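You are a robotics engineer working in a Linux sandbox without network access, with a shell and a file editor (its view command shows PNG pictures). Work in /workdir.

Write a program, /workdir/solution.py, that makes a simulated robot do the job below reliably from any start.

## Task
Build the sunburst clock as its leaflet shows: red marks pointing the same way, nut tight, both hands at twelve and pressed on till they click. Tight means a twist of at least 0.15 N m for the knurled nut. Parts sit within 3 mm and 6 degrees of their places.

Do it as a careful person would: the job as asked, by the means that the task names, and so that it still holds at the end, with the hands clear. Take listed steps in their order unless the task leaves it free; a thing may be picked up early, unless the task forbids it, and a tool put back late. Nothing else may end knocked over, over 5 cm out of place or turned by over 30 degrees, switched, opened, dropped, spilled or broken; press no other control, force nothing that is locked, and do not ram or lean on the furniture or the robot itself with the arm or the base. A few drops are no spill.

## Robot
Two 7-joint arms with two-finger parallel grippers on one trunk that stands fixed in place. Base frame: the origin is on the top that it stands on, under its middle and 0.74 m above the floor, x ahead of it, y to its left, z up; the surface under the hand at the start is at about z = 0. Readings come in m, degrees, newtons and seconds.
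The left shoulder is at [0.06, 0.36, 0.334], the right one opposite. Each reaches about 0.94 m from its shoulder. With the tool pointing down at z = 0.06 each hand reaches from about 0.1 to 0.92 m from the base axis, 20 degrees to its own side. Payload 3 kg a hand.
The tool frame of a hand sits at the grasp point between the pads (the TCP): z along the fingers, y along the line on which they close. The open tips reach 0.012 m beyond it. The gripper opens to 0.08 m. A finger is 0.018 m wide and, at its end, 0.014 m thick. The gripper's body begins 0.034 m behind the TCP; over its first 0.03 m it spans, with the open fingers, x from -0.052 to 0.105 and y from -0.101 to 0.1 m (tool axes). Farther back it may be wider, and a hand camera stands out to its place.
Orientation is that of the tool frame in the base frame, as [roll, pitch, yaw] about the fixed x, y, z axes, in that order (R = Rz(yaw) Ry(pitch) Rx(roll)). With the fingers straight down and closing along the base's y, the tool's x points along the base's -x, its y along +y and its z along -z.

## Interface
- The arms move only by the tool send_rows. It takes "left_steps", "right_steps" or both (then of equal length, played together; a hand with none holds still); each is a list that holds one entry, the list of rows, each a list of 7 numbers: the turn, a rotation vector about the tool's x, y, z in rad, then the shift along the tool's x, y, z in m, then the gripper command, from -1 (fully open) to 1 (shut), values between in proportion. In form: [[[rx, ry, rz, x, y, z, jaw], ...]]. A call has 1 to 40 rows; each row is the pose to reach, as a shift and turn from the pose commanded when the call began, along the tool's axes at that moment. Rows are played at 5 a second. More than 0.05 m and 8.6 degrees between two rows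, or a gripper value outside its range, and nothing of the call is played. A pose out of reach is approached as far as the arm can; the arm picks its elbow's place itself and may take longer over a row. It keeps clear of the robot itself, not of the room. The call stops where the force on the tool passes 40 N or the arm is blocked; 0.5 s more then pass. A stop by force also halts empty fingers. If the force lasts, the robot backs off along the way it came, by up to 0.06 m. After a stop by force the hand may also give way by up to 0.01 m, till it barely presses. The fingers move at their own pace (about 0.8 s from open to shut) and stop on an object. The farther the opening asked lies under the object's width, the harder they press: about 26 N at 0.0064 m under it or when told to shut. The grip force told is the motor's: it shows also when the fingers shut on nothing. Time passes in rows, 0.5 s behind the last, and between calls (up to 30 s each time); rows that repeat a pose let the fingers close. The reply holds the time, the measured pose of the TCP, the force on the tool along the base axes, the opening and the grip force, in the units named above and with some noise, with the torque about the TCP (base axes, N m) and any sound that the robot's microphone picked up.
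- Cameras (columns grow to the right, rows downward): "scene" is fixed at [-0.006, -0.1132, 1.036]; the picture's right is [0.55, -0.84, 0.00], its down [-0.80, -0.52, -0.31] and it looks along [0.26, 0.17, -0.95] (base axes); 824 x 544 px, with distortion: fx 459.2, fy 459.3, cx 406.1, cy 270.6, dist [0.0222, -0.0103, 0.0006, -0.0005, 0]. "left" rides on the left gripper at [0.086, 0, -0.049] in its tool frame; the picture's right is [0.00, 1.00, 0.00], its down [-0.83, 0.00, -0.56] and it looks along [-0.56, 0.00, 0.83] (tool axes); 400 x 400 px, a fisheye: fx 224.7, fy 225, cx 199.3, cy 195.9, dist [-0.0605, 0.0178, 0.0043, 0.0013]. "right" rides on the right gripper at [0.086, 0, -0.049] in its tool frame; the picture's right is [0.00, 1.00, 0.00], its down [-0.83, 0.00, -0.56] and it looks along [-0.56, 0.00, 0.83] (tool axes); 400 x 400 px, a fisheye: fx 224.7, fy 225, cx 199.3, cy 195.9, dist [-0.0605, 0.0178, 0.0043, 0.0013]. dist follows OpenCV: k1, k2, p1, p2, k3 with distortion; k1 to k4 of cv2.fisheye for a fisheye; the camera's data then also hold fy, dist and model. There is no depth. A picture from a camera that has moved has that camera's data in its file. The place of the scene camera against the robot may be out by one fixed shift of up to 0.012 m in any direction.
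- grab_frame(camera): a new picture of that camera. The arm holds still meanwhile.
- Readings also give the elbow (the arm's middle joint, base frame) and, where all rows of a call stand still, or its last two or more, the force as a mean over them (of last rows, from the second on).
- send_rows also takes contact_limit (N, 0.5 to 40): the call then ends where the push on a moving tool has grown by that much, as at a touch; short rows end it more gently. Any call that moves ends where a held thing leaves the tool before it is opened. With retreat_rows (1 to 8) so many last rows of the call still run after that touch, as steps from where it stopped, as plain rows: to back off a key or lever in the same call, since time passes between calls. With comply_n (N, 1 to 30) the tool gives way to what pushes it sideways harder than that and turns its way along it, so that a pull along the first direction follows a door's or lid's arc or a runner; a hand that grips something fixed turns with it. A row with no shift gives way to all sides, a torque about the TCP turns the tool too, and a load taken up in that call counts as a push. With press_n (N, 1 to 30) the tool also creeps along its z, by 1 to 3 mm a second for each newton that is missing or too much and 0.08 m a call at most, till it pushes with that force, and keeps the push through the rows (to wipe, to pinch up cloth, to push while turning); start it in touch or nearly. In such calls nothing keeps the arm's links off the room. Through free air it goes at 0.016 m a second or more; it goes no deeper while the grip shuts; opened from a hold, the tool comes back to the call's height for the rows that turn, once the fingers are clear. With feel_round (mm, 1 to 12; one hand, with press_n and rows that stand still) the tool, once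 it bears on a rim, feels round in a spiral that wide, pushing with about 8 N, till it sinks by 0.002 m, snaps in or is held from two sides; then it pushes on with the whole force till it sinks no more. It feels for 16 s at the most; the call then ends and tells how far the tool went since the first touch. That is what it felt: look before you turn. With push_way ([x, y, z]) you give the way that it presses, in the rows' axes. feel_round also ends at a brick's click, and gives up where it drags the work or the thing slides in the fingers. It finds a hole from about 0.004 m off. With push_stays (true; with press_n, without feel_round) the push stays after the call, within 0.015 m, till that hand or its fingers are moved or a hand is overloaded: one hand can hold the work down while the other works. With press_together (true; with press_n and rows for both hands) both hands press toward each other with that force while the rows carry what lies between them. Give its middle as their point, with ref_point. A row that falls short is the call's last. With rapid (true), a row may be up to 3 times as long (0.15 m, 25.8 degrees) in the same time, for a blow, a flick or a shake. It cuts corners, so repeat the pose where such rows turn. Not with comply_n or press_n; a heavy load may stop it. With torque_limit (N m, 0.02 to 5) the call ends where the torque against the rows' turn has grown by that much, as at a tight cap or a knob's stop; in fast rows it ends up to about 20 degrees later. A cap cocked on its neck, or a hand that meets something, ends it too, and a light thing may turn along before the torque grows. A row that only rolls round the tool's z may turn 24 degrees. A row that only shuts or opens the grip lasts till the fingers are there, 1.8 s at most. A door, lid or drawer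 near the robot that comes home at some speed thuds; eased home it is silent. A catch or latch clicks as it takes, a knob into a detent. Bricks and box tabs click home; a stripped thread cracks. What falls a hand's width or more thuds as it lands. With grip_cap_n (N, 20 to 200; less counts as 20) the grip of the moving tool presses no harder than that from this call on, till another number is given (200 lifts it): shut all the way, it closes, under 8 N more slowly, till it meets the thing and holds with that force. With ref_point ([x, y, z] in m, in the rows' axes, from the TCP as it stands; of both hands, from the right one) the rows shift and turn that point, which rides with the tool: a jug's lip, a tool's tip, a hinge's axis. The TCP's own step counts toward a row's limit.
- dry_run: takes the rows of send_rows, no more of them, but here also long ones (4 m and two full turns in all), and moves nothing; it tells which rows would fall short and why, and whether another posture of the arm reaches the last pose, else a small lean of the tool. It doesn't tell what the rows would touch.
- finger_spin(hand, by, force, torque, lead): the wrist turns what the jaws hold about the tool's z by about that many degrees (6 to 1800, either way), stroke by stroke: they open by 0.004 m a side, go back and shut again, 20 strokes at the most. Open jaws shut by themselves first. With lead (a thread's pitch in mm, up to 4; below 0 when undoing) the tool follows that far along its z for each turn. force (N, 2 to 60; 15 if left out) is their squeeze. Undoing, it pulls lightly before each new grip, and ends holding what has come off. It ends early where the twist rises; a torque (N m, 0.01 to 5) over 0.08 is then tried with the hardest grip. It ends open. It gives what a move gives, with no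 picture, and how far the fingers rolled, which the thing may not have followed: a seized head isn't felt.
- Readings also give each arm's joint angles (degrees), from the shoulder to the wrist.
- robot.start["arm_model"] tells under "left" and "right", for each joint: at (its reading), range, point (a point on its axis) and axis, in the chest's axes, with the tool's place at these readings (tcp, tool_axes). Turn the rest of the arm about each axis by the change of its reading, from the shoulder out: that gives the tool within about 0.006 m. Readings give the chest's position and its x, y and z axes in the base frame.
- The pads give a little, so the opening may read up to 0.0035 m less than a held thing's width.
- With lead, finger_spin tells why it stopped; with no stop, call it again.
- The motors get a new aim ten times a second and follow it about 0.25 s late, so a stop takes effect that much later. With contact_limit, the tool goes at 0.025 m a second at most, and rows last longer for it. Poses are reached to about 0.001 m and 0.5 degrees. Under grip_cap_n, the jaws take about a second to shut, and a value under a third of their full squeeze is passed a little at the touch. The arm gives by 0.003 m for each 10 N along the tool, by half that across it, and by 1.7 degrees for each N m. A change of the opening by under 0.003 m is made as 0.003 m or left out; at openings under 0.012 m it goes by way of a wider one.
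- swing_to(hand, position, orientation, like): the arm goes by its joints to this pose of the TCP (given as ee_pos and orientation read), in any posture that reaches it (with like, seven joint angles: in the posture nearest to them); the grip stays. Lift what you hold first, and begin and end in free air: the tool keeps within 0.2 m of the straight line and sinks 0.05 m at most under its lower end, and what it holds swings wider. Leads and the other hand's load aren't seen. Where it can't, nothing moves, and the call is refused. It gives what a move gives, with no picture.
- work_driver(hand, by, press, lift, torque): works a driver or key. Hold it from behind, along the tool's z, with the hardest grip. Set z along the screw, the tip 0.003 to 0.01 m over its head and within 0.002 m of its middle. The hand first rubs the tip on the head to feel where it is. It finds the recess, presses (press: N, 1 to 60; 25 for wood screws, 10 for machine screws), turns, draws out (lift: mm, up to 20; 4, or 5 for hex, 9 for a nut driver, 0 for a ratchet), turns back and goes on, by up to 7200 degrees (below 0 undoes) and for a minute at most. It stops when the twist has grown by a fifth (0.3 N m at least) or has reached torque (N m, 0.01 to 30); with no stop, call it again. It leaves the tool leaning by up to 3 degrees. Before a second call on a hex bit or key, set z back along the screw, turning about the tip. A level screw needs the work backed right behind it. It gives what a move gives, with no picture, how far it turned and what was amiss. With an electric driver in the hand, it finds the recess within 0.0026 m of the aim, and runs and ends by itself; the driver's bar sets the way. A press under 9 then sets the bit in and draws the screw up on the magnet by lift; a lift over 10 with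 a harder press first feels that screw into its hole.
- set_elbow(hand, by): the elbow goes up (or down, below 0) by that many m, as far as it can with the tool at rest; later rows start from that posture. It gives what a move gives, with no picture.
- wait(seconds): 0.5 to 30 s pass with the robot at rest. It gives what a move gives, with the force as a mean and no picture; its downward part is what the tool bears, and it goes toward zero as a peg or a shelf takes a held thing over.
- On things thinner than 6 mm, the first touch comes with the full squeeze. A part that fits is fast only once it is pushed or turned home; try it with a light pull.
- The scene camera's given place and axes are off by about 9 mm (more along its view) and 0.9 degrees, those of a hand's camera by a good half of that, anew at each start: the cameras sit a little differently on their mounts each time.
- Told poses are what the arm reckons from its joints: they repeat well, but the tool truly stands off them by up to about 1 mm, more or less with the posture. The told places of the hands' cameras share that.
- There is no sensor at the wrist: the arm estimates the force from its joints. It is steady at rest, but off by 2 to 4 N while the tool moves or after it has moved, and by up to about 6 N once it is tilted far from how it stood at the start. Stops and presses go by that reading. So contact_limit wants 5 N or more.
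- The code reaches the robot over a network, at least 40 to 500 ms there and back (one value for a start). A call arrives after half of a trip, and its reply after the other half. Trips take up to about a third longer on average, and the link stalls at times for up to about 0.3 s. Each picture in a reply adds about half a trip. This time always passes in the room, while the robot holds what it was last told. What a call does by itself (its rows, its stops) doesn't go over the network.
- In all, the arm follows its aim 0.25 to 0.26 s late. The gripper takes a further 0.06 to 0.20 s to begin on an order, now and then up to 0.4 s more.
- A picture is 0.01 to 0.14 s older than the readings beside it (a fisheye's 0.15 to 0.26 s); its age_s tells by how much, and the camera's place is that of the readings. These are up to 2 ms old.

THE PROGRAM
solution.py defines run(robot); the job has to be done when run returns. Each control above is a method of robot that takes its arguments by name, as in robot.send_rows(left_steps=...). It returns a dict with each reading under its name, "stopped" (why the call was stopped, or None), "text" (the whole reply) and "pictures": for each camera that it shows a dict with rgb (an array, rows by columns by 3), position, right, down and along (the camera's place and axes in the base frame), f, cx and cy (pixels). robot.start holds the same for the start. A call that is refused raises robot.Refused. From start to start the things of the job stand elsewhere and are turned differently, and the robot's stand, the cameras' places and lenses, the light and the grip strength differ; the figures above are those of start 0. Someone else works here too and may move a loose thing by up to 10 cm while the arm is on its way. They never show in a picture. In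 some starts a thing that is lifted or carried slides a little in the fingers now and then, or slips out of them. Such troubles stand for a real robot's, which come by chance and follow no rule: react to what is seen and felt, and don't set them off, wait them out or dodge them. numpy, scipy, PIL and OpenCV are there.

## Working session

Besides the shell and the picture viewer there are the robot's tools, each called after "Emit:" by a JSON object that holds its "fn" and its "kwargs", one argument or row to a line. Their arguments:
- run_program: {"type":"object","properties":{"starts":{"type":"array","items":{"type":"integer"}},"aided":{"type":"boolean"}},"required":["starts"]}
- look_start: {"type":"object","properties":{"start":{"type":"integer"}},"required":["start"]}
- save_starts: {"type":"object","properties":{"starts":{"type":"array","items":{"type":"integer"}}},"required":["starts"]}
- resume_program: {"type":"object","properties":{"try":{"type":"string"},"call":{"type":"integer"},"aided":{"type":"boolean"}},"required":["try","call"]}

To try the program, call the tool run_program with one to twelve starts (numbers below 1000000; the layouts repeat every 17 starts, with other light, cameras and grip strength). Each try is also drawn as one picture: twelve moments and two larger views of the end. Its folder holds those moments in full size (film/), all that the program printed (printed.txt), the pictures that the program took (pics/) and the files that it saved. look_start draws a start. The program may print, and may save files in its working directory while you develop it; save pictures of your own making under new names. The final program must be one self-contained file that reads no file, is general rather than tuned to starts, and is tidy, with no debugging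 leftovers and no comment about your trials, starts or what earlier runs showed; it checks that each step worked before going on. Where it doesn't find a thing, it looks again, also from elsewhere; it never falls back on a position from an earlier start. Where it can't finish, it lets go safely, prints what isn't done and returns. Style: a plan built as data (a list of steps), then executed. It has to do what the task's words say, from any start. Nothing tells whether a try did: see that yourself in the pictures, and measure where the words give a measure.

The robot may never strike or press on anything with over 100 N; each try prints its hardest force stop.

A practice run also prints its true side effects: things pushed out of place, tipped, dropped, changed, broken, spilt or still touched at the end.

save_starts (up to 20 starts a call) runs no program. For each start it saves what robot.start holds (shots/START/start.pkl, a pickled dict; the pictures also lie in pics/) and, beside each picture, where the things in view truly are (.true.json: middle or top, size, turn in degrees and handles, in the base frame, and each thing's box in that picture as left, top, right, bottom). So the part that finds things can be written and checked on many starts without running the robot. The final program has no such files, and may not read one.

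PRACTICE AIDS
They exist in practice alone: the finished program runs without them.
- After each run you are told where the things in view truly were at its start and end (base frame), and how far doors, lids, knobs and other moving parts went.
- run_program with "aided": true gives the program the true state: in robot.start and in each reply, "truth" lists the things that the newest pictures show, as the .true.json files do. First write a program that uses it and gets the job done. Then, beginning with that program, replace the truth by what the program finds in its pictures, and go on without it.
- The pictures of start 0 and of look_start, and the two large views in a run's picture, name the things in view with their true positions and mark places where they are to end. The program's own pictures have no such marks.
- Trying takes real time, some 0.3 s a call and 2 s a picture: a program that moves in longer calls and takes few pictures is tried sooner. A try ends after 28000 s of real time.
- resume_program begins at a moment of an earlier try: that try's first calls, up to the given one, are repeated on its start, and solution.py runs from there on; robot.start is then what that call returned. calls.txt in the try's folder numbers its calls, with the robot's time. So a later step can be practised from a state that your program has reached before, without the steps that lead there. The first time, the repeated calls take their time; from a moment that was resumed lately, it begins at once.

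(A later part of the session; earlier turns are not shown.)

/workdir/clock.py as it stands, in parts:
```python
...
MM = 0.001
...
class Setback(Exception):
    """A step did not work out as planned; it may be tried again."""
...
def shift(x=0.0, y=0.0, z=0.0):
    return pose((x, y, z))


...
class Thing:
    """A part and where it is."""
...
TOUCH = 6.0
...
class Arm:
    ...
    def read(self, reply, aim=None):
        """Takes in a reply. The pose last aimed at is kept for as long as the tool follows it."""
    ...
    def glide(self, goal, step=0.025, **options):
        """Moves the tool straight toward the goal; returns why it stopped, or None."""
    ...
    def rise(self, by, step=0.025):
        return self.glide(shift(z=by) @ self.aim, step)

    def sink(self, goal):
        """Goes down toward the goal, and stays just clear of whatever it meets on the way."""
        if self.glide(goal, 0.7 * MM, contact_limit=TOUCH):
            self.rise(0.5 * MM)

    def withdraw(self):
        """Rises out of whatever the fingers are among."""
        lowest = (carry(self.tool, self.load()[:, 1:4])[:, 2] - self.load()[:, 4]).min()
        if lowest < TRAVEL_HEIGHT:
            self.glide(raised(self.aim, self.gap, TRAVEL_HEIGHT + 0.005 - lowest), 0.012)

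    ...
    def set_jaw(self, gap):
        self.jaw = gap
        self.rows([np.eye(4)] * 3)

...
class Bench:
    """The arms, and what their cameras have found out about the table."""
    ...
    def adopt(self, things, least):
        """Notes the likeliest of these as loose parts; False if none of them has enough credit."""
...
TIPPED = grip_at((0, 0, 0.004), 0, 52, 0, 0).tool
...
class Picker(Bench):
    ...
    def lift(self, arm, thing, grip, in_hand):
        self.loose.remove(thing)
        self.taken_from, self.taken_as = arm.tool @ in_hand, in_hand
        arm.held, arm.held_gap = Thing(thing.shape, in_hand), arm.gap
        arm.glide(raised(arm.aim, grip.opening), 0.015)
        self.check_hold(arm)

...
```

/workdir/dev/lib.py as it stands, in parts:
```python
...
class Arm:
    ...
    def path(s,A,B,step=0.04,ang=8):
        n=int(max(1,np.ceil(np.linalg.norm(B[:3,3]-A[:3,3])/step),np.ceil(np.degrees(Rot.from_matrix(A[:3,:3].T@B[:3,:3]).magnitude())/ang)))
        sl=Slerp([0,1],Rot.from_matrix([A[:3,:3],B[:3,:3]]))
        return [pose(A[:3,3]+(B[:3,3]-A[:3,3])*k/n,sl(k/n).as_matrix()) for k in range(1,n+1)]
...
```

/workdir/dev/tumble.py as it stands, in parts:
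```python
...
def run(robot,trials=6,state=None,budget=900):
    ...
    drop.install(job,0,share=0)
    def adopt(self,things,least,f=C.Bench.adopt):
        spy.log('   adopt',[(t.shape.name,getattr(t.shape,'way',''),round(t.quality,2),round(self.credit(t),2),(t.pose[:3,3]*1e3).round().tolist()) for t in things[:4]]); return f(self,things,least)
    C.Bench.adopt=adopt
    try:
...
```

```bash
cd /workdir && cat src/g_grip.py
```

```text
# ---------------------------------------------------------------- taking hold

TIP_CLEARANCE = 1.6 * MM
DEEP = 8 * MM
BASE_RADIUS = 0.088
STRAINED = 9.0
SKEWS = (0, 12, -12, 22, -22, 30, -30)

# The tool's pose in the part's frame before and after the jaws have closed, the part's width there,
# the opening that the jaws need, and how much is against that grip.
Grip = namedtuple("Grip", "tool closed width opening drawback")
Choice = namedtuple("Choice", "cost thing arm grip posture parked")


def grip_at(spot, yaw, tilt, width, play, drawback=0.0, aside=0.0, skew=0.0, short=0.0):
    """A grip with the fingers' lowest corner just above a spot. Set aside or skewed, it pulls the part in."""
    sine, cosine = np.sin(np.radians(tilt)), np.cos(np.radians(tilt))
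    over = shift(*spot) @ shift(z=TIP_CLEARANCE + TIP * cosine + 0.009 * abs(sine)) @ turn("z", yaw)
    fingers = shift(0.002 * sine + short * np.sign(tilt)) @ downward(0, tilt)
    opening = (width + 0.018 * abs(np.sin(np.radians(skew)))) / np.cos(np.radians(skew)) + 2 * abs(aside) + play
    drawback += (1.5 + abs(tilt) / 10 if tilt else 0) + abs(skew) / 3 + (abs(aside) + short) / (6 * MM)
    return Grip(over @ turn("z", skew) @ shift(y=aside) @ fingers, over @ fingers, width, opening, drawback)


def ray_width(shape, x):
    return 2 * np.interp(x - np.clip(x, -0.009, 0.009), *shape.corners[2::-1, :2].T)


def grips(shape, tilts=(0, -10, 15, 30)):
    """The grips with which a part can be set on the back."""
    yaws = range(-180, 180, 15)
    if shape in RAYS:
        return [grip_at((x, 0, 0), yaw, tilt, ray_width(shape, x), 0.0055, yaw / 200 + max(-60 * x, 100 * x))
                for x, yaw, tilt in product((0, -0.025, -0.043, 0.025), (0, 180), tilts)]
    if shape is DIAL:
        return [grip_at((*spun((0.055, 0), angle), 0.003), angle + side, tilt, 0.005, 0.011)
                for angle, side, tilt in product(yaws, (90, -90), tilts)]
    if shape is NUT:
        return [grip_at((0, 0, 0), yaw, tilt, 0.026, 0.011) for yaw, tilt in product(yaws, tilts)]
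    return [grip_at((0, 0, 0), yaw, tilt, 0.012, 0.011, 4 * np.sin(np.radians(yaw)) ** 2 + (180 - abs(yaw)) / 200)
            for yaw, tilt in product(yaws, tilts)]


def fetching_grips(shape):
    """The grips with which a part can at least be taken out of a tight place."""
    tilts = (0, -10, -20, -30, 15, 30, 38, 45, 52)
    if shape in RAYS:
        return [grip_at((x, 0, 0), yaw, tilt, ray_width(shape, x), 0.0055, 60 * abs(x), skew=skew)
                for x, yaw, tilt, skew in product((-0.005, -0.025, -0.046, 0.022, 0.045), (0, 180), tilts[:-1], SKEWS)
                if x < shape.corners[0, 0] - 0.02]
    if shape is DIAL:
        return grips(shape, tilts)
    width = 0.026 if shape is NUT else 0.012
    return [grip_at((0, 0, 0), yaw, tilt, width, 0.006, aside=share * (OPEN - width - 0.006) / 2, short=short)
            for yaw, tilt, share, short in product(range(-180, 180, 10), tilts, (0, 0.5, -0.5, 1, -1), (0, 0.004))
            if abs(tilt) >= 30 or not short]


def turning_grips(upset):
    """The grips from which raising the camera rolls a fallen hand onto its side, or from there upright."""
    if upset.way:
        return [grip_at((0, 0.008 * upset.way, 0), yaw * upset.way, 0, 0.012, 0.008, drawback)
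                for yaw, drawback in ((-90, 0), (90, 20))]
    return [grip_at((0, 0, 0), yaw, tilt, 0.012, 0.008, 15 + tilt / 2)
            for yaw, tilt in product((165, -165), (-30, -20, -10, 0))]


# The tool's pose over the spot where it lets a fallen hand roll on.
TIPPED = grip_at((0, 0, 0.004), 0, 52, 0, 0).tool
REST_GRIPS = [grip_at((-0.028, y, 0), yaw, 0, 0.01, 0.024)
              for y, yaw in product((-0.07, -0.0235, 0.0235, 0.07), (90, -90))]
# How far the rays' rest may be slid along its bars, and the room that it takes with the rays on it.
REST_OFFSETS = np.linspace(-0.1, 0.1, 11)
REST_OUTLINE = np.array(list(product((-0.06, 0.072), np.linspace(-0.14, 0.14, 9), [0])))


def lowest_points(gap):
    """Points in the ends of the open fingers and on the lower edges of the gripper, in the tool's frame."""
    across = np.linspace(gap / 2, gap / 2 + 0.015, 5)
    fingers = product(np.linspace(-0.01, 0.01, 6), np.r_[across, -across], TIP - np.array([0, 0.007, 0.014]))
    edges = [(x, y, z) for x, z in ((-0.053, -0.044), (0.103, -0.055)) for y in np.linspace(-0.03, 0.03, 13)]
    return np.array([*fingers, *edges])


class Picker(Bench):
    """Picks loose parts up and lays them down."""

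    def __init__(self, robot):
        super().__init__(robot)
        self.barred = []
        self.taken_from = self.taken_as = None

    def has_room(self, thing, grip):
        """Whether the fingers, and the part as they pull it in, stay clear of the other parts."""
        points = carry(grip.tool, lowest_points(grip.opening))
        if not np.allclose(grip.tool, grip.closed):
            points = np.vstack([points, carry(grip.tool @ inv(grip.closed), thing.shape.corners)])
        points = carry(thing.flat, points)
        for other in [*self.loose, Thing(BACK, self.back), *self.clock(self.back)]:
            local = carry(inv(other.pose), points)
            tops = other.shape.top_at(local)
            if other is not thing and ((tops > 0) & (local[:, 2] < tops + 0.5 * MM)).any():
                return False
        return min(norm(points[:, :2] - root[:2, 3], axis=1).min() for root in ROOT.values()) > BASE_RADIUS

    def posture_over(self, arm, tool, near, gap):
        """Cost and posture above a pose, from which the tool can go straight to it."""
        return self.room.best_posture(arm.side, [tool, raised(tool, gap)], near, gap)

    def misgiving(self, arm, tool):
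        """A cost for poses near those at which this step has already failed."""
        return sum(8 * np.exp(-apart(tool, failed) / 0.03 - angle_of(inv(tool) @ failed) / 30)
                   for side, failed in self.barred if side == arm.side)

    def choose(self, things, candidates, place=None):
        """The best part, arm and grip; with a place on the back, one that can also set it there."""
        best = Choice(np.inf, None, None, None, None, None)
        for grip, thing in product(sorted(candidates, key=lambda grip: grip.drawback), things):
            tool = thing.flat @ grip.tool
            if grip.drawback + 1 > best.cost or not hand_fits(tool, grip.opening) or not self.has_room(thing, grip):
                continue
            for parked, arm in product(range(len(PARKED)), self.arms.values()):
                cost = grip.drawback + 1.5 * bool(parked) + (arm.posture[0] < -35) + self.misgiving(arm, tool)
                if cost + 1 > best.cost:
                    continue
                with self.room.supposing(self.other(arm).side, PARKED[parked]):
                    strain, posture = self.posture_over(arm, tool, arm.posture, grip.opening)
                    cost += strain
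                    if cost < best.cost and place is not None:
                        cost += self.posture_over(arm, self.back @ place @ grip.tool, posture, grip.opening)[0]
                if cost < best.cost:
                    best = Choice(cost, thing, arm, grip, posture, PARKED[parked])
        return best if best.thing else None

    def recognise(self, shape, view, near):
        """The best fit of a shape in a close picture, near a pose."""
        guesses = [near, *search(shape, [view], near[:2, 3], 0.025, near[2, 3], 0.0015, 2)]
        return best_of(fit(shape, [view], guess, leeway(3, 0.6, 0.3, 3), 6) for guess in guesses)

    def confirm(self, thing, view):
        """Brings a loose part and its neighbours up to date; False if it is not where it was taken to be."""
        before, seen = thing.pose, refit_propped(self.recognise(thing.shape, view, thing.pose), [view])
        if thing.shape in HANDS:
            rival = self.recognise(HANDS[1 - HANDS.index(thing.shape)], view, before)
            if rival.quality > max(seen.quality + 0.03, 0.6):
                self.loose = [other for other in self.loose if other.shape is not rival.shape]
                self.loose.append(Thing(rival.shape, lying(rival)))
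                seen.quality = 0.0
        if seen.quality < 0.5:
            self.forget(thing)
            return False
        for other in self.loose:
            if other is not thing and apart(other.pose, before) < 0.08:
                neighbour = fit(other.shape, [view], other.pose, leeway(2, 0.5, 0.3, 2), 4)
                other.pose = lying(neighbour) if neighbour.quality > 0.7 else other.pose
        thing.pose = lying(seen)
        if thing.shape is NUT:
            thing.pose = thing.pose @ turn("z", -heading(inv(before) @ thing.pose))
        return apart(thing.pose, before) < 0.012 and angle_of(inv(before) @ thing.pose) < 8

    def hover(self, choice):
        """Brings the open hand over the chosen grip."""
        _, thing, arm, grip, posture, parked = choice
        self.barred.append((arm.side, thing.flat @ grip.tool))
        self.make_way(arm, parked)
        arm.set_jaw(grip.opening)
        arm.swing(posture)

    def approach(self, choice):
        """Brings the hand close above a loose part; returns two pictures of it, or None if it is elsewhere."""
        _, thing, arm, grip, _, _ = choice
        self.hover(choice)
        high, astray = arm.look(), is_astray(thing)
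        if not self.confirm(thing, high) or not self.has_room(thing, grip) or is_astray(thing) > astray:
            if thing in self.loose:
                self.barred.pop()
            return None
        arm.move(raised(thing.flat @ grip.tool, grip.opening, 0.016), 0.005, contact_limit=TOUCH + 2)
        low = arm.look()
        seen = fit(thing.shape, [low], thing.pose, leeway(1, 0.5, 0.3, 1), 4)
        if seen.quality > 0.5:
            thing.pose = lying(seen)
            return [high, low]
        arm.withdraw()
        self.forget(thing)
        return None

    def feel_height(self, arm, thing, grip):
        """The height of what a small part lies on, by a light touch of the fingertips beside it."""
        arm.move(lifted(thing.flat @ grip.tool, 2 * MM), 0.003, contact_limit=TOUCH + 1)
        arm.glide(lifted(thing.flat @ grip.tool, -4 * MM), 0.4 * MM, contact_limit=TOUCH)
        arm.press(4)
        height = arm.tool[2, 3] - grip.tool[2, 3] + TIP_CLEARANCE
        arm.ease()
        if abs(height - thing.pose[2, 3]) > 2.5 * MM:
            raise Setback(f"the fingers met something beside the {thing.shape.name}")
        return height

    def shut_on(self, arm, thing, grip):
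        arm.set_jaw(0.0)
        if not -(0.007 if thing.shape in RAYS else 0.004) < arm.gap - grip.width < 0.003:
            raise Setback(f"the fingers did not close well on the {thing.shape.name}")

    def close_on(self, arm, thing, grip):
        arm.move(thing.flat @ grip.tool, 0.002, contact_limit=TOUCH + 1)
        self.shut_on(arm, thing, grip)

    def lift(self, arm, thing, grip, in_hand):
        self.loose.remove(thing)
        self.taken_from, self.taken_as = arm.tool @ in_hand, in_hand
        arm.held, arm.held_gap = Thing(thing.shape, in_hand), arm.gap
        arm.glide(raised(arm.aim, grip.opening), 0.015)
        self.check_hold(arm)

    def take(self, choice, views):
        """Grips a part, lifts it, and learns exactly how it sits in the fingers."""
        _, thing, arm, grip, _, _ = choice
        small = thing.shape in SMALL
        if small:
            where, spread = level(thing.pose, self.feel_height(arm, thing, grip)), leeway(1, 0.02, 0.1, 2)
        else:
            where, spread = thing.pose, leeway(1, 0.7, 0.3, 1)
        thing.pose = lying(fit(thing.shape, views, where, spread, 3))
        self.close_on(arm, thing, grip)
        view = arm.look()
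        spread = leeway(1, 0.02 if small else 0.1, 0.3, 2)
        seen = fit(thing.shape, [view], thing.pose, spread, 4)
        if seen.quality < 0.55:
            slid = level(self.recognise(thing.shape, view, thing.pose).pose, thing.pose[2, 3])
            slid = fit(thing.shape, [view], slid, spread, 3)
            seen = slid if slid.quality > seen.quality + 0.1 and thing.shape is not NUT else seen
        if seen.quality < 0.4:
            raise Setback(f"the {thing.shape.name} moved as the fingers closed")
        self.lift(arm, thing, grip, inv(view.tool) @ seen.pose)

    def close_deeply(self, arm, thing, grip):
        """Grips a part with the fingers as low as they get."""
        tool = thing.flat @ grip.tool
        arm.move(lifted(tool, 3 * MM), 0.002, contact_limit=TOUCH + 1)
        if not np.allclose(grip.tool, grip.closed):
            # The fingers first draw the part in between them, without squeezing it.
            arm.sink(tool)
            arm.jaw = grip.width + 0.0055
            gaps = [*np.arange(grip.width + 0.002, grip.opening, 0.0031)[::-1], arm.jaw]
            arm.rows([np.eye(4)] * len(gaps), gaps)
        arm.sink(lifted(tool, -DEEP))
        self.shut_on(arm, thing, grip)

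    def fetch(self, choice):
        """Moves a part from an awkward place to one where it lies flat and the hand has room."""
        _, thing, arm, grip, _, _ = choice
        self.close_deeply(arm, thing, grip)
        view = arm.look()
        where = level(view.tool @ inv(grip.closed), thing.pose[2, 3])
        seen = refit_propped(self.recognise(thing.shape, view, where), [view])
        if thing.shape is not NUT and seen.quality > 0.5 and apart(seen.pose, where) < 0.03:
            where = lying(seen)
        self.lift(arm, thing, grip, inv(view.tool) @ where)
        self.set_down(arm)

    def turn_over(self, thing):
        """Takes a hand that has fallen over and lets it go so far tipped that it rolls on toward upright."""
        _, _, arm, grip, _, _ = choice = self.insist(self.choose([thing], turning_grips(thing.shape)), thing)
        if self.approach(choice):
            self.close_deeply(arm, thing, grip)
            self.lift(arm, thing, grip, inv(TIPPED))
            self.set_down(arm)
            self.last_seen[thing.shape.part] = self.loose.pop().pose

    def insist(self, choice, thing):
        if choice is None:
            self.forget(thing)
            raise Setback(f"the {thing.shape.name} is out of reach")
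        return choice

    def better_rest(self, rays, place):
        """A pose of the rays' rest at which one of these can be taken from it without strain, or None."""
        rays, actual, options = list(filter(self.on_rest, rays)), self.rest, []
        for offset in REST_OFFSETS if rays else ():
            self.set_rest(self.rest_home @ shift(y=offset))
            has_place = self.vacant(carry(self.rest, REST_OUTLINE)[:, :2], 0.145, ON_RAYS).all()
            choice = has_place and self.choose(rays, grips(rays[0].shape, [0]), place)
            if choice and choice.cost < STRAINED:
                options.append((choice.cost + 20 * abs(offset), self.rest))
        self.set_rest(actual)
        return min(options, key=lambda option: option[0])[1] if options else None

    def slide_rest(self, goal):
        """Takes the rays' rest by one of its bars and slides it, with what lies on it."""
        choice = self.choose([Thing(REST, self.rest)], REST_GRIPS, inv(self.back) @ goal)
        if choice is None:
            raise Setback("the rays' rest is out of reach")
        _, rest, arm, grip, _, _ = choice
        self.hover(choice)
        arm.move(raised(self.rest @ grip.tool, grip.opening, 0.02), 0.005, contact_limit=TOUCH + 2)
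        self.close_on(arm, rest, grip)
        start = arm.tool
        try:
            arm.move(goal @ grip.tool, 0.004, contact_limit=2 * TOUCH)
        finally:
            self.set_rest(shift(*(arm.tool - start)[:2, 3]) @ self.rest)
        self.let_go(arm)

    def pick(self, shape, place):
        """Picks up a loose part for a place on the back and returns the arm that holds it."""
        for arm in self.arms.values():
            if arm.held is not None:
                return arm
        moved = False
        for _ in range(7):
            if self.missing(shape):
                self.look_for(shape)
            things = [thing for thing in self.loose if thing.shape.part is shape]
            if things[0].shape is not shape:
                self.turn_over(things[0])
                continue
            astray = [thing for thing in things if is_astray(thing)]
            choice = direct = None if astray else self.choose(things, grips(shape), place)
            if direct is None or (direct.cost > STRAINED and not moved):
                rest = None if astray or len(self.barred) > 2 else self.better_rest(things, place)
                if rest is not None:
                    self.slide_rest(rest)
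                    moved = True
                    continue
                detour = self.choose(astray or things, fetching_grips(shape))
                if detour and (direct is None or detour.cost + 4 < direct.cost):
                    choice = detour
            views = self.approach(self.insist(choice, (astray or things)[0]))
            if views and choice is direct:
                self.take(choice, views)
                return choice.arm
            if views:
                self.fetch(choice)
                moved = True
        raise Setback(f"the {shape.name} is not where it was seen")

    def check_hold(self, arm):
        """Raises a setback, and notes where to look, if the part has left the fingers."""
        if arm.held is not None and arm.gap < arm.held_gap - 0.003:
            shape, arm.held = arm.held.shape.part, None
            self.last_seen[shape] = arm.tool
            raise Setback(f"the {shape.name} slipped out of the fingers")

    def let_go(self, arm):
        arm.set_jaw(arm.gap + 0.01)
        arm.held = None
        arm.withdraw()

    def free_spots(self, shape):
        """Poses with room for a part, away from the arms' bases: on the rays' rest, or near where the others lay."""
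        spots, outline, headings = [self.rest @ place for place in self.ray_places], shape.corners, [0]
        if shape not in RAYS:
            corners = [*self.kit_places, self.back[:2, 3]]
            spots = [shift(*np.mean(four, 0)) for four in combinations_with_replacement(corners, 4)]
            outline, headings = np.vstack([outline, np.c_[circle(0.025)[::30], np.zeros(7)]]), range(0, 360, 45)

        def crampedness(spot):
            return sum(np.exp(-apart(spot, post) / 0.05) for post in (*ROOT.values(), shift(-0.02), self.back))

        return (spot @ turn("z", angle) for spot, angle in product(sorted(spots, key=crampedness), headings)
                if self.vacant(carry(spot @ turn("z", angle), outline)[:, :2], 0.11 if shape in RAYS else 0.165).all())

    def set_down(self, arm, first=()):
        """Lays what the arm holds on the first free spot that it reaches, or else back where it was."""
        for in_hand in (arm.held.pose, self.taken_as):
            for spot in chain(first, self.free_spots(arm.held.shape), [self.taken_from]):
                goal = spot @ inv(in_hand)
                posture = self.posture_over(arm, lifted(goal, DEEP), arm.posture, arm.gap + 0.01)[1]
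                if posture is not None and arm.route(posture):
                    arm.swing(posture)
                    self.check_hold(arm)
                    arm.glide(lifted(goal, 3 * MM), 0.005, contact_limit=TOUCH + 2)
                    arm.glide(lifted(goal, -2 * MM), MM, contact_limit=TOUCH)
                    self.loose.append(Thing(arm.held.shape, spot))
                    return self.let_go(arm)
        raise Setback(f"there is no free spot for the {arm.held.shape.name}")
```

```bash
cd /workdir && cat src/h_job.py src/i_plan.py
```

```text
# ---------------------------------------------------------------- building the clock

PIN_TOP, SHAFT_TOP, DIAL_FACE, HUB_HEIGHT = 0.025, 0.056, 0.029, 0.009
NUT_OPENING, HUB_OPENING, BESIDE_SHAFT = 0.036, 0.023, 0.0055
NUT_GRIP_HEIGHT = DIAL_FACE + 0.003 + TIP
STROKE, THREAD_PITCH = 60.0, 1.2 * MM
# Twists in N m: enough if the fingers slip at it, and where the turning ends if they do not.
TIGHT, FIRM = 0.16, 0.26
NEARLY_SEATED = 1.5 * MM
BALL_REACH = 0.1328
BALL_GRIPS = [grip_at((*spun((BALL_REACH, 0), angle), 0.001), angle + yaw, tilt, 0.0136, 0.011)
              for angle, (yaw, tilt) in product(range(30, 360, 60), ((180, -8), (180, -15), (0, 35), (0, 45)))]
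# A hand rests so far above its place till it is pressed, with these forces in turn.
CATCH, PRESSES = 1.3 * MM, (10, 14, 18, 24, 30)
# Where a part is tried on its pins or shaft: mm along and across the camera's line of sight.
TRIALS = [(0, 0), (0.8, 0), (-0.8, 0), (0, 0.8), (0, -0.8), (1.7, 0), (-1.7, 0), (2.7, 0), (-2.7, 0)]
# The ways in which a part may have slid in the fingers, in the tool's frame.
SLIDES = [np.eye(4), *(shift(x, 0, z) for x, z in product((-0.005, 0, 0.005), (-0.004, 0.004))),
          *(shift(z=0.008) @ turn(axis, angle) @ shift(z=-0.008)
            for axis, angle in product("yz", (-32, -24, -16, -8, 8, 16, 24, 32)))]


def along_thread(tool, angle):
    return tool @ turn("z", angle) @ shift(z=THREAD_PITCH * angle / 360)


@contextmanager
def reported():
    try:
        yield
    except Setback as setback:
        print(f"While recovering: {setback}")


class Job(Picker):
    """The steps of the plan."""

    def in_the_way(self, shape):
        """What may hide a part near the clock: a ray lies behind the shaft, a hand blends with the other one."""
        things = [Thing(BACK, self.back)] if shape in RAYS else [
            thing for thing in self.clock(self.back) if thing.shape in HANDS and thing.shape is not shape]
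        return lambda view, where: things

    def see_held(self, arm, view, pushed):
        """Brings the pose of the part in the fingers up to date; a push can only have slid it upward."""
        def fit_held(guess, spread, reach):
            return fit(shape, [view], guess, spread, reach, self.in_the_way(shape), lambda view: view.tool)

        self.check_hold(arm)
        shape, before = arm.held.shape, arm.held.pose
        spread = leeway(1, 0.3, 1, 2)
        if shape in SMALL:
            spread = leeway(0.1, 1, 2, 2) if pushed else leeway(1, 0.05, 0.5, 2)
        held = fit_held(before, spread, 8 if pushed else 4)
        if held.quality < 0.6 or apart(held.pose, before) > 1.2 * MM:
            slid = best_of(fit_held(slide @ before, leeway(2, 2, 3, 4), 8) for slide in SLIDES)
            held = slid if slid.quality > held.quality + 0.08 else held
        if held.quality < 0.45:
            raise Setback(f"the {shape.name} has shifted in the fingers")
        if shape is NUT:
            held.pose = held.pose @ turn("z", -heading(inv(before) @ held.pose))
        arm.held = view.held = held

    def see_both(self, arm, pushed=False):
        """Looks at the held part and at the back; False if the back has moved too far to go straight on."""
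        view, before = arm.look(), self.back
        self.see_held(arm, view, pushed)
        return self.see_back(arm, view) and apart(before, self.back) < 0.012

    def goal(self, arm, place, above=0.0):
        """The tool pose that has the held part so far above its place."""
        return self.back @ lifted(place, above) @ inv(arm.held.pose)

    def height_over(self, arm, place):
        return (inv(self.back @ place) @ arm.tool @ arm.held.pose)[2, 3]

    def carry_over(self, arm, place):
        """Brings the held part above its place, wherever the back now lies."""
        for _ in range(4):
            posture = self.posture_over(arm, self.goal(arm, place), arm.posture, arm.gap)[1]
            if posture is None:
                self.set_down(arm)
                raise Setback("the part has to be taken another way round")
            arm.swing(posture)
            if self.see_both(arm) and arm.at(raised(self.goal(arm, place), arm.gap), 0.012):
                return
        raise Setback("the clock back does not stay in place")

    def lower(self, arm, place):
        """Lowers the held part over its pins or shaft, trying a little aside where it catches."""
        def look(pushed):
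            if not self.see_both(arm, pushed):
                raise Setback("the clock back moved as the part came")

        def seated():
            self.check_hold(arm)
            return self.height_over(arm, place) < (1.2 * MM if arm.held.shape is NUT else 2 * MM)

        entry = height = (PIN_TOP if arm.held.shape in RAYS else SHAFT_TOP) - place[2, 3]
        arm.move(self.goal(arm, place, entry + 0.004), 0.005, contact_limit=TOUCH + 2)
        look(False)
        carried = arm.held
        for trial, options in [*product(TRIALS, [{}]), ((0, 0), {"feel_round": 3.0})]:
            aside = shift(*spun(trial, heading(arm.tool)) * MM)
            arm.centre(aside @ self.goal(arm, place, height + 0.002))
            arm.glide(aside @ self.goal(arm, place, -MM), MM, contact_limit=TOUCH)
            caught = not seated()
            if caught:
                arm.press(8, [np.eye(4)] * 12, **options)
                arm.ease()
            if caught or arm.held.shape in HANDS:
                arm.held = carried
                look(True)
            if seated():
                return
            height = self.height_over(arm, place)
            arm.rise(0.002)
        raise Setback(f"the {arm.held.shape.name} does not go down to its place")

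    def seen_on_clock(self, part, view):
        """The pose on the back at which a part is seen, or None. A loose hand may point any way, and droops."""
        def support(thing):
            return (2 * thing.quality - 1) * len(thing.matches[0].found)

        shape, is_hand = part.shape, part.shape in HANDS
        droop = 3.0 if is_hand else 1.5
        seen = max((fit(shape, [view], self.back @ part.pose @ turn("z", angle), leeway(2, 1.5, droop, 3), 4,
                        self.in_the_way(shape)) for angle in range(0, 360, 5 if is_hand else 360)), key=support)
        off = inv(self.back @ part.pose) @ seen.pose
        if seen.quality < 0.5 or norm(off[:2, 3]) > 0.0025 or off[2, 3] > 0.003 or lean(off) > 2.4 * droop:
            return None
        if is_hand:
            # Seen from the side, its droop would pass for a turn.
            _, aside, above = carry(inv(seen.pose), view.camera[:3, 3])
            blade = share_found(seen, shape.edges.points[:, 1, 0] > 0.008)
            return part.pose @ turn("z", heading(off)) if (blade or 0) > 0.6 and abs(aside) < 0.4 * above else None
        return part.pose if shape is NUT or abs(heading(off)) < 5 else None

    def sight_last(self, arm):
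        """Looks, from up to three sides, for the part that was mounted last; False if it is not at its place."""
        part = self.mounted[-1]
        for view in chain([arm.look()], islice(self.views_of(arm, carry(self.back, part.pose[:3, 3]), 0.17), 2)):
            where = self.seen_on_clock(part, view) if self.see_back(arm, view) else None
            if where is not None:
                part.pose = where
                return True
        return False

    def check_placed(self, arm):
        if not self.sight_last(arm):
            part = self.mounted.pop()
            self.last_seen[part.shape] = self.back @ part.pose
            raise Setback(f"the {part.shape.name} is not at its place")

    def lay(self, step):
        """Lays a part on the back, over its pins or shaft."""
        arm = self.pick(step.shape, step.place)
        self.carry_over(arm, step.place)
        self.lower(arm, step.place)
        self.let_go(arm)
        self.mounted.append(Thing(step.shape, step.place))
        self.check_placed(arm)

    def on_axis(self, height, yaw):
        return shift(*carry(self.back, (0, 0, height))) @ downward(yaw)

    def stand_for(self, arm, height, stroke):
        """Cost, yaw and posture over the clock's axis, with room to go down to a height and roll by a stroke."""
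        top, options = self.clock(self.back)[-1], []
        for angle in range(-180, 180, 15):
            yaw = heading(top.pose) + angle
            start = self.on_axis(height, yaw)
            tools = [start @ turn("z", stroke), start, lifted(start)]
            cost, posture = self.room.best_posture(arm.side, tools, arm.posture, NUT_OPENING)
            blade_hidden = 3 * np.sin(np.radians(angle)) ** 2 if top.shape in HANDS else 0.0
            options.append((cost + blade_hidden + self.misgiving(arm, start), yaw, posture))
        return min(options, key=lambda option: option[:2])

    def check_back(self, arm):
        before = self.back
        if not self.see_back(arm, arm.look()) or apart(before, self.back) > 0.012:
            raise Setback("the clock back moved as the hand came")

    def stand_on_axis(self, arm, height, gap, stroke):
        """Brings a hand over the clock's axis, a little above a height; returns its yaw."""
        _, yaw, posture = self.stand_for(arm, height, stroke)
        if posture is None:
            raise Setback("the clock is out of reach")
        self.barred.append((arm.side, self.on_axis(height, yaw)))
        arm.set_jaw(gap)
        arm.swing(posture)
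        self.check_back(arm)
        arm.move(self.on_axis(height + 0.016, yaw), 0.005, contact_limit=TOUCH + 2)
        return yaw

    def choose_ball(self):
        """The arm, grip and posture for holding the clock that leave the other arm most room at the nut."""
        best = Choice(np.inf, Thing(BACK, self.back), None, None, None, PARKED[0])
        for arm, grip in product(self.arms.values(), BALL_GRIPS):
            tool = self.back @ grip.tool
            with self.room.supposing(self.other(arm).side, PARKED[0]):
                cost, posture = self.posture_over(arm, tool, arm.posture, grip.opening)
            cost += self.misgiving(arm, tool)
            if cost + 1 < best.cost and self.has_room(best.thing, grip):
                with self.room.supposing(arm.side, followed(arm.side, posture, tool)):
                    cost += self.stand_for(self.other(arm), NUT_GRIP_HEIGHT, STROKE)[0]
                if cost < best.cost:
                    best = best._replace(cost=cost, arm=arm, grip=grip, posture=posture)
        if best.arm is None:
            raise Setback("the clock is out of reach")
        return best

    def steady_clock(self):
        """Takes hold of one of the clock's balls, so that it cannot turn with the nut; returns that arm."""
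        _, _, arm, grip, _, _ = choice = self.choose_ball()
        self.hover(choice)
        self.check_back(arm)
        arm.move(raised(self.back @ grip.tool, grip.opening, 0.026), 0.005, contact_limit=TOUCH + 2)
        self.close_on(arm, Thing(BACK, self.back), grip)
        return arm

    def nut_height(self, arm):
        """How high the nut's underside is over the dial's face."""
        view = arm.look()
        back = self.fit_back([view], self.back, leeway(2, 1, 0.3, 1), 6)
        if not is_back(back, True) or apart(back.pose, self.back) > 0.004:
            raise Setback("the clock back moved under the hand")
        seen = best_of(fit(NUT, [view], back.pose @ shift(z=DIAL_FACE + z * MM), leeway(0.2, 1.5, 0.1, 1), 3)
                       for z in (1, 4, 7))
        if seen.quality < 0.45:
            raise Setback("the nut is not seen on its thread")
        height = (inv(back.pose) @ seen.pose)[2, 3]
        self.mounted[-1].pose = shift(z=height)
        return height - DIAL_FACE

    def screw(self, arm, start, angle):
        """Rolls the hand to an angle of the stroke, and holds it there for the force to be read."""
        goal = along_thread(start, angle)
        stopped = arm.rows([inv(arm.aim) @ stop for stop in between(arm.aim, goal, 0.01, 22.0) + [goal] * 3])
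        if stopped:
            raise Setback(f"the hand was stopped at the nut ({stopped})")

    def run_down(self, arm, start, strokes):
        """Turns the loose nut by up to four strokes."""
        stroke = [inv(arm.aim) @ along_thread(start, STROKE * third / 3) for third in (0, 1, 2, 3, 3, 3, 2, 1, 0, 0)]
        if arm.rows(stroke * strokes, ([0.0] * 5 + [NUT_OPENING] * 5) * strokes, torque_limit=0.45):
            arm.set_jaw(NUT_OPENING)
            self.screw(arm, start, 0)

    def wring(self, arm, start):
        """One stroke in small steps, till the twist is firm; returns the greatest twist."""
        holder = self.other(arm)

        def twist_at(angle):
            self.screw(arm, start, angle)
            return np.cross(arm.reply[holder.side + "_mean force"], holder.tool[:3, 3] - self.back[:3, 3])[2]

        idle, angle, greatest = twist_at(0), 0, 0.0
        arm.set_jaw(0.0)
        if abs(arm.gap - 0.025) > 0.003 or arm.reply[holder.side + "_finger_gap"] < 0.009:
            raise Setback("the fingers did not close well on the nut and the clock")
        while angle < STROKE and greatest < FIRM:
            angle = min(angle + (15 if greatest < 0.06 else 5), STROKE)
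            greatest = max(greatest, twist_at(angle) - idle)
        arm.set_jaw(NUT_OPENING)
        self.screw(arm, start, 0)
        return greatest

    def tighten(self, step):
        """One hand holds the clock; the other runs the nut down its thread and turns it tight."""
        holder = self.steady_clock()
        arm = self.other(holder)
        start = self.on_axis(NUT_GRIP_HEIGHT, self.stand_on_axis(arm, NUT_GRIP_HEIGHT, NUT_OPENING, STROKE))
        arm.move(start, 0.002, contact_limit=TOUCH + 1)
        twists = [0.0, 0.0]
        for _ in range(30):
            height = self.nut_height(arm)
            if height > NEARLY_SEATED:
                self.run_down(arm, start, min(1 + int((height - NEARLY_SEATED) / THREAD_PITCH * 360 / STROKE), 4))
            elif twists[-1] >= FIRM or sorted(twists)[-2] >= TIGHT:
                arm.withdraw()
                return self.let_go(holder)
            else:
                twists.append(self.wring(arm, start))
        raise Setback("the nut does not get tight")

    def stand_over_hub(self, height, gap, stroke):
        """Brings the better placed hand over the clock's axis; returns its arm and yaw."""
        def cost(arm):
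            with self.room.supposing(self.other(arm).side, PARKED[0]):
                return self.stand_for(arm, height, stroke)[0] + (arm.posture[0] < -35)

        arm = min(self.arms.values(), key=cost)
        self.make_way(arm)
        return arm, self.stand_on_axis(arm, height, gap, stroke)

    def turn_to_twelve(self, hand):
        """Turns a hand that sits loose on its shaft."""
        height = hand.pose[2, 3] + 0.003 + TIP
        arm, yaw = self.stand_over_hub(height, HUB_OPENING, np.clip(heading(hand.pose), -STROKE, STROKE))
        arm.move(self.on_axis(height, yaw), 0.002, contact_limit=TOUCH + 1)
        arm.centre(self.on_axis(height, yaw))
        arm.set_jaw(0.0)
        gripped = self.seen_on_clock(hand, arm.look())
        error = np.clip(heading(hand.pose if gripped is None else gripped), -STROKE, STROKE)
        arm.glide(self.on_axis(height, yaw - error), torque_limit=0.3)
        self.let_go(arm)
        self.check_placed(arm)

    def click_home(self, hand, place):
        """Presses a hub down with the fingertips, close beside the shaft, till it clicks."""
        home = place[2, 3] + HUB_HEIGHT + TIP
        arm, yaw = self.stand_over_hub(home, BESIDE_SHAFT, 0.0)
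        arm.centre(self.on_axis(home + 0.011, yaw))
        arm.glide(self.on_axis(home - MM, yaw), MM, contact_limit=TOUCH)
        for force in PRESSES:
            if not arm.clicked:
                arm.press(force, [np.eye(4)] * 6)
        arm.ease()
        arm.withdraw()
        if not arm.clicked:
            self.check_placed(arm)
            raise Setback("it did not click")
        hand.pose = level(hand.pose, place[2, 3])
        self.sight_last(arm)

    def press_on(self, step):
        """Sets a hand on its shaft, sees that it points at twelve, and presses it till it clicks."""
        if self.mounted[-1].shape is not step.shape:
            self.lay(step._replace(place=lifted(step.place, CATCH)))
        hand = self.mounted[-1]
        if not any(arm.clicked for arm in self.arms.values()):
            for _ in range(3):
                if abs(heading(hand.pose)) > 2.5:
                    self.turn_to_twelve(hand)
            if abs(heading(hand.pose)) > 4:
                raise Setback("it does not stay at twelve")
            self.click_home(hand, step.place)
        if abs(heading(hand.pose)) > 6:
            raise Setback("it is fast, but not at twelve")

    def put_rest_back(self, step):
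        if self.rest is not None and apart(self.rest, self.rest_home) > 0.005:
            self.slide_rest(self.rest_home)

    def stand_clear(self, step):
        """Parks the arms. What one still holds is first laid on whatever is beneath it."""
        for arm in self.arms.values():
            if arm.held is not None:
                arm.glide(lifted(arm.aim, -arm.aim[2, 3]), 0.004, contact_limit=TOUCH)
                self.let_go(arm)
            arm.withdraw()
        for arm in self.arms.values():
            self.make_way(arm)

    def recover(self):
        """After a setback: puts down what is held and brings the hands up, empty."""
        for arm in self.arms.values():
            with reported():
                self.check_hold(arm)
            with reported():
                if arm.held is None and arm.jaw == 0:
                    arm.ease()
                    arm.set_jaw(arm.gap + 0.006)
                arm.withdraw()
                if arm.held is not None:
                    elsewhere = arm.held.shape in RAYS or apart(self.taken_from, self.back) < 0.17
                    self.set_down(arm, [] if elsewhere else [self.taken_from])

    def carry_out(self, step):
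        """Tries a step till it has worked; False if it does not."""
        self.barred = []
        for arm in self.arms.values():
            arm.clicked = False
        for attempt in range(ATTEMPTS):
            try:
                step.action(self, step)
                return True
            except Setback as setback:
                print(f"{step.name}: {setback}")
                self.recover()
            if attempt % 3 == 2:
                for thing in [thing for thing in self.loose if thing.shape.part is step.shape]:
                    self.forget(thing)
        return False


# ---------------------------------------------------------------- the plan

Step = namedtuple("Step", "name action shape place", defaults=(None, None))
ATTEMPTS = 8


def ray_step(shape, hour):
    return Step(f"{shape.name} at {hour}", Job.lay, shape, turn("z", -30 * hour) @ shift(0.088, 0, 0.018))


STAND_CLEAR = Step("hands clear", Job.stand_clear)
PLAN = [
    Step("parts found", Job.survey),
    *(ray_step(BROWN_RAY, hour) for hour in (12, 4, 8)),
    *(ray_step(TEAL_RAY, hour) for hour in (2, 6, 10)),
    Step("dial on, red marks the same way", Job.lay, DIAL, shift(z=0.026)),
    Step("nut on its thread", Job.lay, NUT, shift(z=0.0363)),
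    Step("nut tight", Job.tighten),
    Step("hour hand at twelve", Job.press_on, HOUR_HAND, shift(z=0.039)),
    Step("minute hand at twelve", Job.press_on, MINUTE_HAND, shift(z=0.048)),
    Step("rays' rest in its place", Job.put_rest_back),
    STAND_CLEAR,
]


def run(robot):
    job = Job(robot)
    for number, step in enumerate(PLAN):
        if not job.carry_out(step):
            job.carry_out(STAND_CLEAR)
            print("Not done:", "; ".join(left.name for left in PLAN[number:]))
            return
    print("The clock is built.")
```

```bash
cd /workdir && cat runs/061_start2/printed.txt | cut -c1-220 | head -70; grep -n "stopped\|STOP" runs/061_start2/log.txt | cut -c1-260 | head -30
```

```text
picked [('short hour hand', 0)] t 128.0
lies as inverted hour hand [('short hour hand', 180)] t 154.2
  again [('short hour hand', 1)] t 288.3
picked [('long minute hand', 0)] t 339.9
lies as toppled minute hand [('long minute hand', 90)] t 367.1
  again [('long minute hand', 0)] t 448.0
picked [('short hour hand', 1)] t 493.2
lies as inverted hour hand [('short hour hand', 180)] t 509.1
  again [('short hour hand', 0)] t 594.1
minute hand at twelve: the right arm did not get there (stopped in row 2 (right hand): the force on the tool changed by as much as was asked; the commanded pose now lies on the row's line, as far along as the tool got)
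minute hand at twelve: the right arm did not get there (stopped in row 3 (right hand): the force on the tool changed by as much as was asked; the commanded pose now lies on the row's line, as far along as the tool got)
minute hand at twelve: the left arm did not get there (stopped in row 3 (left hand): the force on the tool changed by as much as was asked; the commanded pose now lies on the row's line, as far along as the tool got)
minute hand at twelve: the left arm did not get there (stopped in row 3 (left hand): the force on the tool changed by as much as was asked; the commanded pose now lies on the row's line, as far along as the tool got)
picked [('long minute hand', 0)] t 767.8
lies as minute hand [('long minute hand', 0)] t 779.8
picked [('short hour hand', 0)] t 813.6
lies as hour hand [('short hour hand', 0)] t 830.4
minute hand at twelve: the right arm did not get there (stopped in row 2 (right hand): the force on the tool changed by as much as was asked; the commanded pose now lies on the row's line, as far along as the tool got)
minute hand at twelve: the right arm did not get there (stopped in row 3 (right hand): the force on the tool changed by as much as was asked; the commanded pose now lies on the row's line, as far along as the tool got)
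minute hand at twelve: the left arm did not get there (stopped in row 3 (left hand): the force on the tool changed by as much as was asked; the commanded pose now lies on the row's line, as far along as the tool got)
picked [('long minute hand', 0)] t 1025.4
lies as toppled minute hand [('long minute hand', 90)] t 1149.6
minute hand at twelve: the toppled minute hand is out of reach
  again [('long minute hand', 0)] t 1279.6
42: #61 feel_height l {'contact_limit': 6.0} z=12.3 F=[-0.8, 2.0, 1.1] T=0.07 gap=0.0226/0.1 ['stopped in row 13 (left hand): the force on the tool changed by as much as was asked; the commanded pose now l']
85: #97 close_deeply r {'contact_limit': 6.0} z=15.2 F=[-0.6, -1.9, 2.0] T=-0.06 gap=0.0197/0.1 ['stopped in row 11 (right hand): the force on the tool changed by as much as was asked; the commanded pose now ']
100: #123 close_deeply r {'contact_limit': 6.0} z=12.9 F=[-1.7, -0.9, 0.5] T=0.06 gap=0.0209/0.1 ['stopped in row 8 (right hand): the force on the tool passed its limit at 40 N (the readings are from after the']
138: #149 feel_height r {'contact_limit': 6.0} z=12.5 F=[-0.9, -1.2, 0.9] T=0.05 gap=0.0238/0.0 ['stopped in row 12 (right hand): the force on the tool changed by as much as was asked; the commanded pose now ']
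145: #165 set_down r {'contact_limit': 6.0} z=13.6 F=[-1.6, -1.5, 0.9] T=0.03 gap=0.011/40.9 ['stopped in row 5 (right hand): the force on the tool changed by as much as was asked; the commanded pose now l']
157: #179 feel_height r {'contact_limit': 6.0} z=12.4 F=[-1.3, -1.3, 0.7] T=-0.06 gap=0.0241/0.0 ['stopped in row 14 (right hand): the force on the tool changed by as much as was asked; the commanded pose now ']
175: #214 close_deeply r {'contact_limit': 6.0} z=12.5 F=[0.5, -1.2, 1.1] T=-0.03 gap=0.02/0.0 ['stopped in row 7 (right hand): the force on the tool changed by as much as was asked; the commanded pose now l']
213: #240 feel_height r {'contact_limit': 6.0} z=12.5 F=[-1.5, -0.1, 1.7] T=-0.01 gap=0.0238/0.1 ['stopped in row 14 (right hand): the force on the tool changed by as much as was asked; the commanded pose now ']
219: #253 set_down r {'contact_limit': 6.0} z=14.5 F=[-0.5, 0.1, 2.2] T=0.08 gap=0.011/41.0 ['stopped in row 5 (right hand): the force on the tool changed by as much as was asked; the commanded pose now l']
232: #267 feel_height r {'contact_limit': 6.0} z=12.8 F=[-1.2, -1.5, 1.1] T=-0.01 gap=0.0241/0.0 ['stopped in row 12 (right hand): the force on the tool changed by as much as was asked; the commanded pose now ']
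275: #297 close_deeply r {'contact_limit': 6.0} z=15.2 F=[-0.2, -1.7, 1.4] T=-0.13 gap=0.02/0.0 ['stopped in row 12 (right hand): the force on the tool changed by as much as was asked; the commanded pose now ']
312: #323 feel_height r {'contact_limit': 6.0} z=12.8 F=[-1.4, -1.5, 1.3] T=0.1 gap=0.0238/0.1 ['stopped in row 15 (right hand): the force on the tool changed by as much as was asked; the commanded pose now ']
318: #335 set_down r {'contact_limit': 6.0} z=14.5 F=[-1.0, -1.4, 2.3] T=0.01 gap=0.011/41.1 ['stopped in row 5 (right hand): the force on the tool changed by as much as was asked; the commanded pose now l']
338: #353 feel_height r {'contact_limit': 7.0} z=25.6 F=[-0.8, -0.9, 1.9] T=0.05 gap=0.0241/0.1 ['stopped in row 3 (right hand): the force on the tool changed by as much as was asked; the commanded pose now l']
339: #354 feel_height r {'contact_limit': 7.0} z=25.5 F=[-2.3, -0.8, 0.7] T=-0.07 gap=0.0241/0.1 ['stopped in row 3 (right hand): the force on the tool changed by as much as was asked; the commanded pose now l']
340: #355 feel_height r {'contact_limit': 7.0} z=25.7 F=[-1.1, -0.2, 0.6] T=0.01 gap=0.0241/0.3 ['stopped in row 2 (right hand): the force on the tool changed by as much as was asked; the commanded pose now l']
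351: #365 feel_height r {'contact_limit': 7.0} z=25.5 F=[-1.2, -0.4, 1.3] T=0.01 gap=0.0241/0.0 ['stopped in row 3 (right hand): the force on the tool changed by as much as was asked; the commanded pose now l']
352: #366 feel_height r {'contact_limit': 7.0} z=25.6 F=[-2.2, -0.6, 0.6] T=0.07 gap=0.0241/0.1 ['stopped in row 3 (right hand): the force on the tool changed by as much as was asked; the commanded pose now l']
353: #367 feel_height r {'contact_limit': 7.0} z=25.5 F=[-0.6, -0.8, 2.9] T=-0.08 gap=0.0241/0.1 ['stopped in row 3 (right hand): the force on the tool changed by as much as was asked; the commanded pose now l']
364: #379 feel_height l {'contact_limit': 7.0} z=24.9 F=[0.4, 2.2, -0.5] T=0.05 gap=0.0229/0.0 ['stopped in row 4 (left hand): the force on the tool changed by as much as was asked; the commanded pose now li']
365: #380 feel_height l {'contact_limit': 7.0} z=24.9 F=[1.1, 0.5, 0.2] T=0.02 gap=0.0229/0.0 ['stopped in row 3 (left hand): the force on the tool changed by as much as was asked; the commanded pose now li']
366: #381 feel_height l {'contact_limit': 7.0} z=24.9 F=[0.2, 0.2, 0.6] T=0.04 gap=0.0229/0.3 ['stopped in row 3 (left hand): the force on the tool changed by as much as was asked; the commanded pose now li']
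396: #406 feel_height l {'contact_limit': 7.0} z=24.7 F=[0.2, 0.4, -0.3] T=0.04 gap=0.0229/0.2 ['stopped in row 5 (left hand): the force on the tool changed by as much as was asked; the commanded pose now li']
397: #407 feel_height l {'contact_limit': 7.0} z=24.7 F=[0.7, -0.7, -0.7] T=0.04 gap=0.0229/0.5 ['stopped in row 3 (left hand): the force on the tool changed by as much as was asked; the commanded pose now li']
398: #408 feel_height l {'contact_limit': 7.0} z=24.7 F=[0.2, -0.3, 0.6] T=0.08 gap=0.0229/0.0 ['stopped in row 3 (left hand): the force on the tool changed by as much as was asked; the commanded pose now li']
418: #428 feel_height r {'contact_limit': 6.0} z=13.8 F=[-1.3, -1.4, 1.9] T=0.02 gap=0.0241/0.1 ['stopped in row 14 (right hand): the force on the tool changed by as much as was asked; the commanded pose now ']
461: #455 feel_height r {'contact_limit': 6.0} z=12.5 F=[-0.3, -0.2, 2.1] T=0.09 gap=0.0229/0.1 ['stopped in row 13 (right hand): the force on the tool changed by as much as was asked; the commanded pose now ']
498: #486 close_deeply r {'contact_limit': 6.0} z=14.2 F=[-0.9, -0.8, 2.0] T=-0.11 gap=0.018/0.0 ['stopped in row 11 (right hand): the force on the tool changed by as much as was asked; the commanded pose now ']
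508: #494 set_down r {'contact_limit': 8.0} z=15.8 F=[-1.4, -0.4, 2.7] T=0.02 gap=0.0107/41.0 ['stopped in row 13 (right hand): the force on the tool changed by as much as was asked; the commanded pose now ']
509: #495 set_down r {'contact_limit': 6.0} z=15.8 F=[-1.6, -0.5, 2.4] T=0.02 gap=0.0107/40.7 ['stopped in row 3 (right hand): the force on the tool changed by as much as was asked; the commanded pose now l']
```

```bash
cd /workdir && python - <<'EOF'
import re
p='src/g_grip.py'; s=open(p).read()
s=s.replace('''            self.lift(arm, thing, grip, inv(TIPPED))
            self.set_down(arm)
            self.last_seen[thing.shape.part] = self.loose.pop().pose
''','''            self.lift(arm, thing, grip, inv(TIPPED))
            self.last_seen[thing.shape.part] = self.bring_down(arm)
            self.open_hand(arm)
            if not thing.shape.way:
                self.brush_over(arm)
            arm.withdraw()

    def brush_over(self, arm):
        """Passes the open fingers just over a hub, away from the clock, in case its blade still points up."""
        across = arm.tool[:3, 1] * np.sign(arm.tool[:2, 1] @ (arm.tool - self.back)[:2, 3])
        arm.rise(0.011)
        arm.glide(shift(*0.035 * across) @ arm.aim, 0.004, contact_limit=TOUCH)
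''')
s=s.replace('''    def let_go(self, arm):
        arm.set_jaw(arm.gap + 0.01)
        arm.held = None
        arm.withdraw()
''','''    def open_hand(self, arm):
        arm.set_jaw(arm.gap + 0.01)
        arm.held = None

    def let_go(self, arm):
        self.open_hand(arm)
        arm.withdraw()
''')
s=s.replace('''    def set_down(self, arm, first=()):
        """Lays what the arm holds on the first free spot that it reaches, or else back where it was."""
''','''    def bring_down(self, arm, first=()):
        """Lowers what the arm holds onto the first free spot that it reaches, or else its old one; returns that."""
''')
s=s.replace('''                    self.loose.append(Thing(arm.held.shape, spot))
                    return self.let_go(arm)
        raise Setback(f"there is no free spot for the {arm.held.shape.name}")
''','''                    return spot
        raise Setback(f"there is no free spot for the {arm.held.shape.name}")

    def set_down(self, arm, first=()):
        self.loose.append(Thing(arm.held.shape, self.bring_down(arm, first)))
        self.let_go(arm)
''')
open(p,'w').write(s)
p='src/e_arm.py'; s=open(p).read()
s=s.replace("if self.glide(goal, 0.7 * MM, contact_limit=TOUCH):","if self.glide(goal, 0.4 * MM, contact_limit=TOUCH):")
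open(p,'w').write(s)
p='dev/tumble.py'; s=open(p).read()
s=s.replace("""    def adopt(self,things,least,f=C.Bench.adopt):
""","""    def adopt(self,things,least,f=C.Bench.adopt):
        if time.time()-t0>budget+200: raise RuntimeError('out of time')
""")
open(p,'w').write(s)
EOF
bash dev/build.sh; grep -n "def brush_over" -A6 clock.py; grep -n "def set_down" -A4 clock.py
cat > solution.py <<'EOF'
import sys; sys.path[:0]=['/workdir','/workdir/dev']; import tumble
def run(robot): tumble.run(robot,6,budget=500)
EOF
```

```text
1596:    def brush_over(self, arm):
1597-        """Passes the open fingers just over a hub, away from the clock, in case its blade still points up."""
1598-        across = arm.tool[:3, 1] * np.sign(arm.tool[:2, 1] @ (arm.tool - self.back)[:2, 3])
1599-        arm.rise(0.011)
1600-        arm.glide(shift(*0.035 * across) @ arm.aim, 0.004, contact_limit=TOUCH)
1601-
1602-    def insist(self, choice, thing):
1712:    def set_down(self, arm, first=()):
1713-        self.loose.append(Thing(arm.held.shape, self.bring_down(arm, first)))
1714-        self.let_go(arm)
1715-
1716-
```

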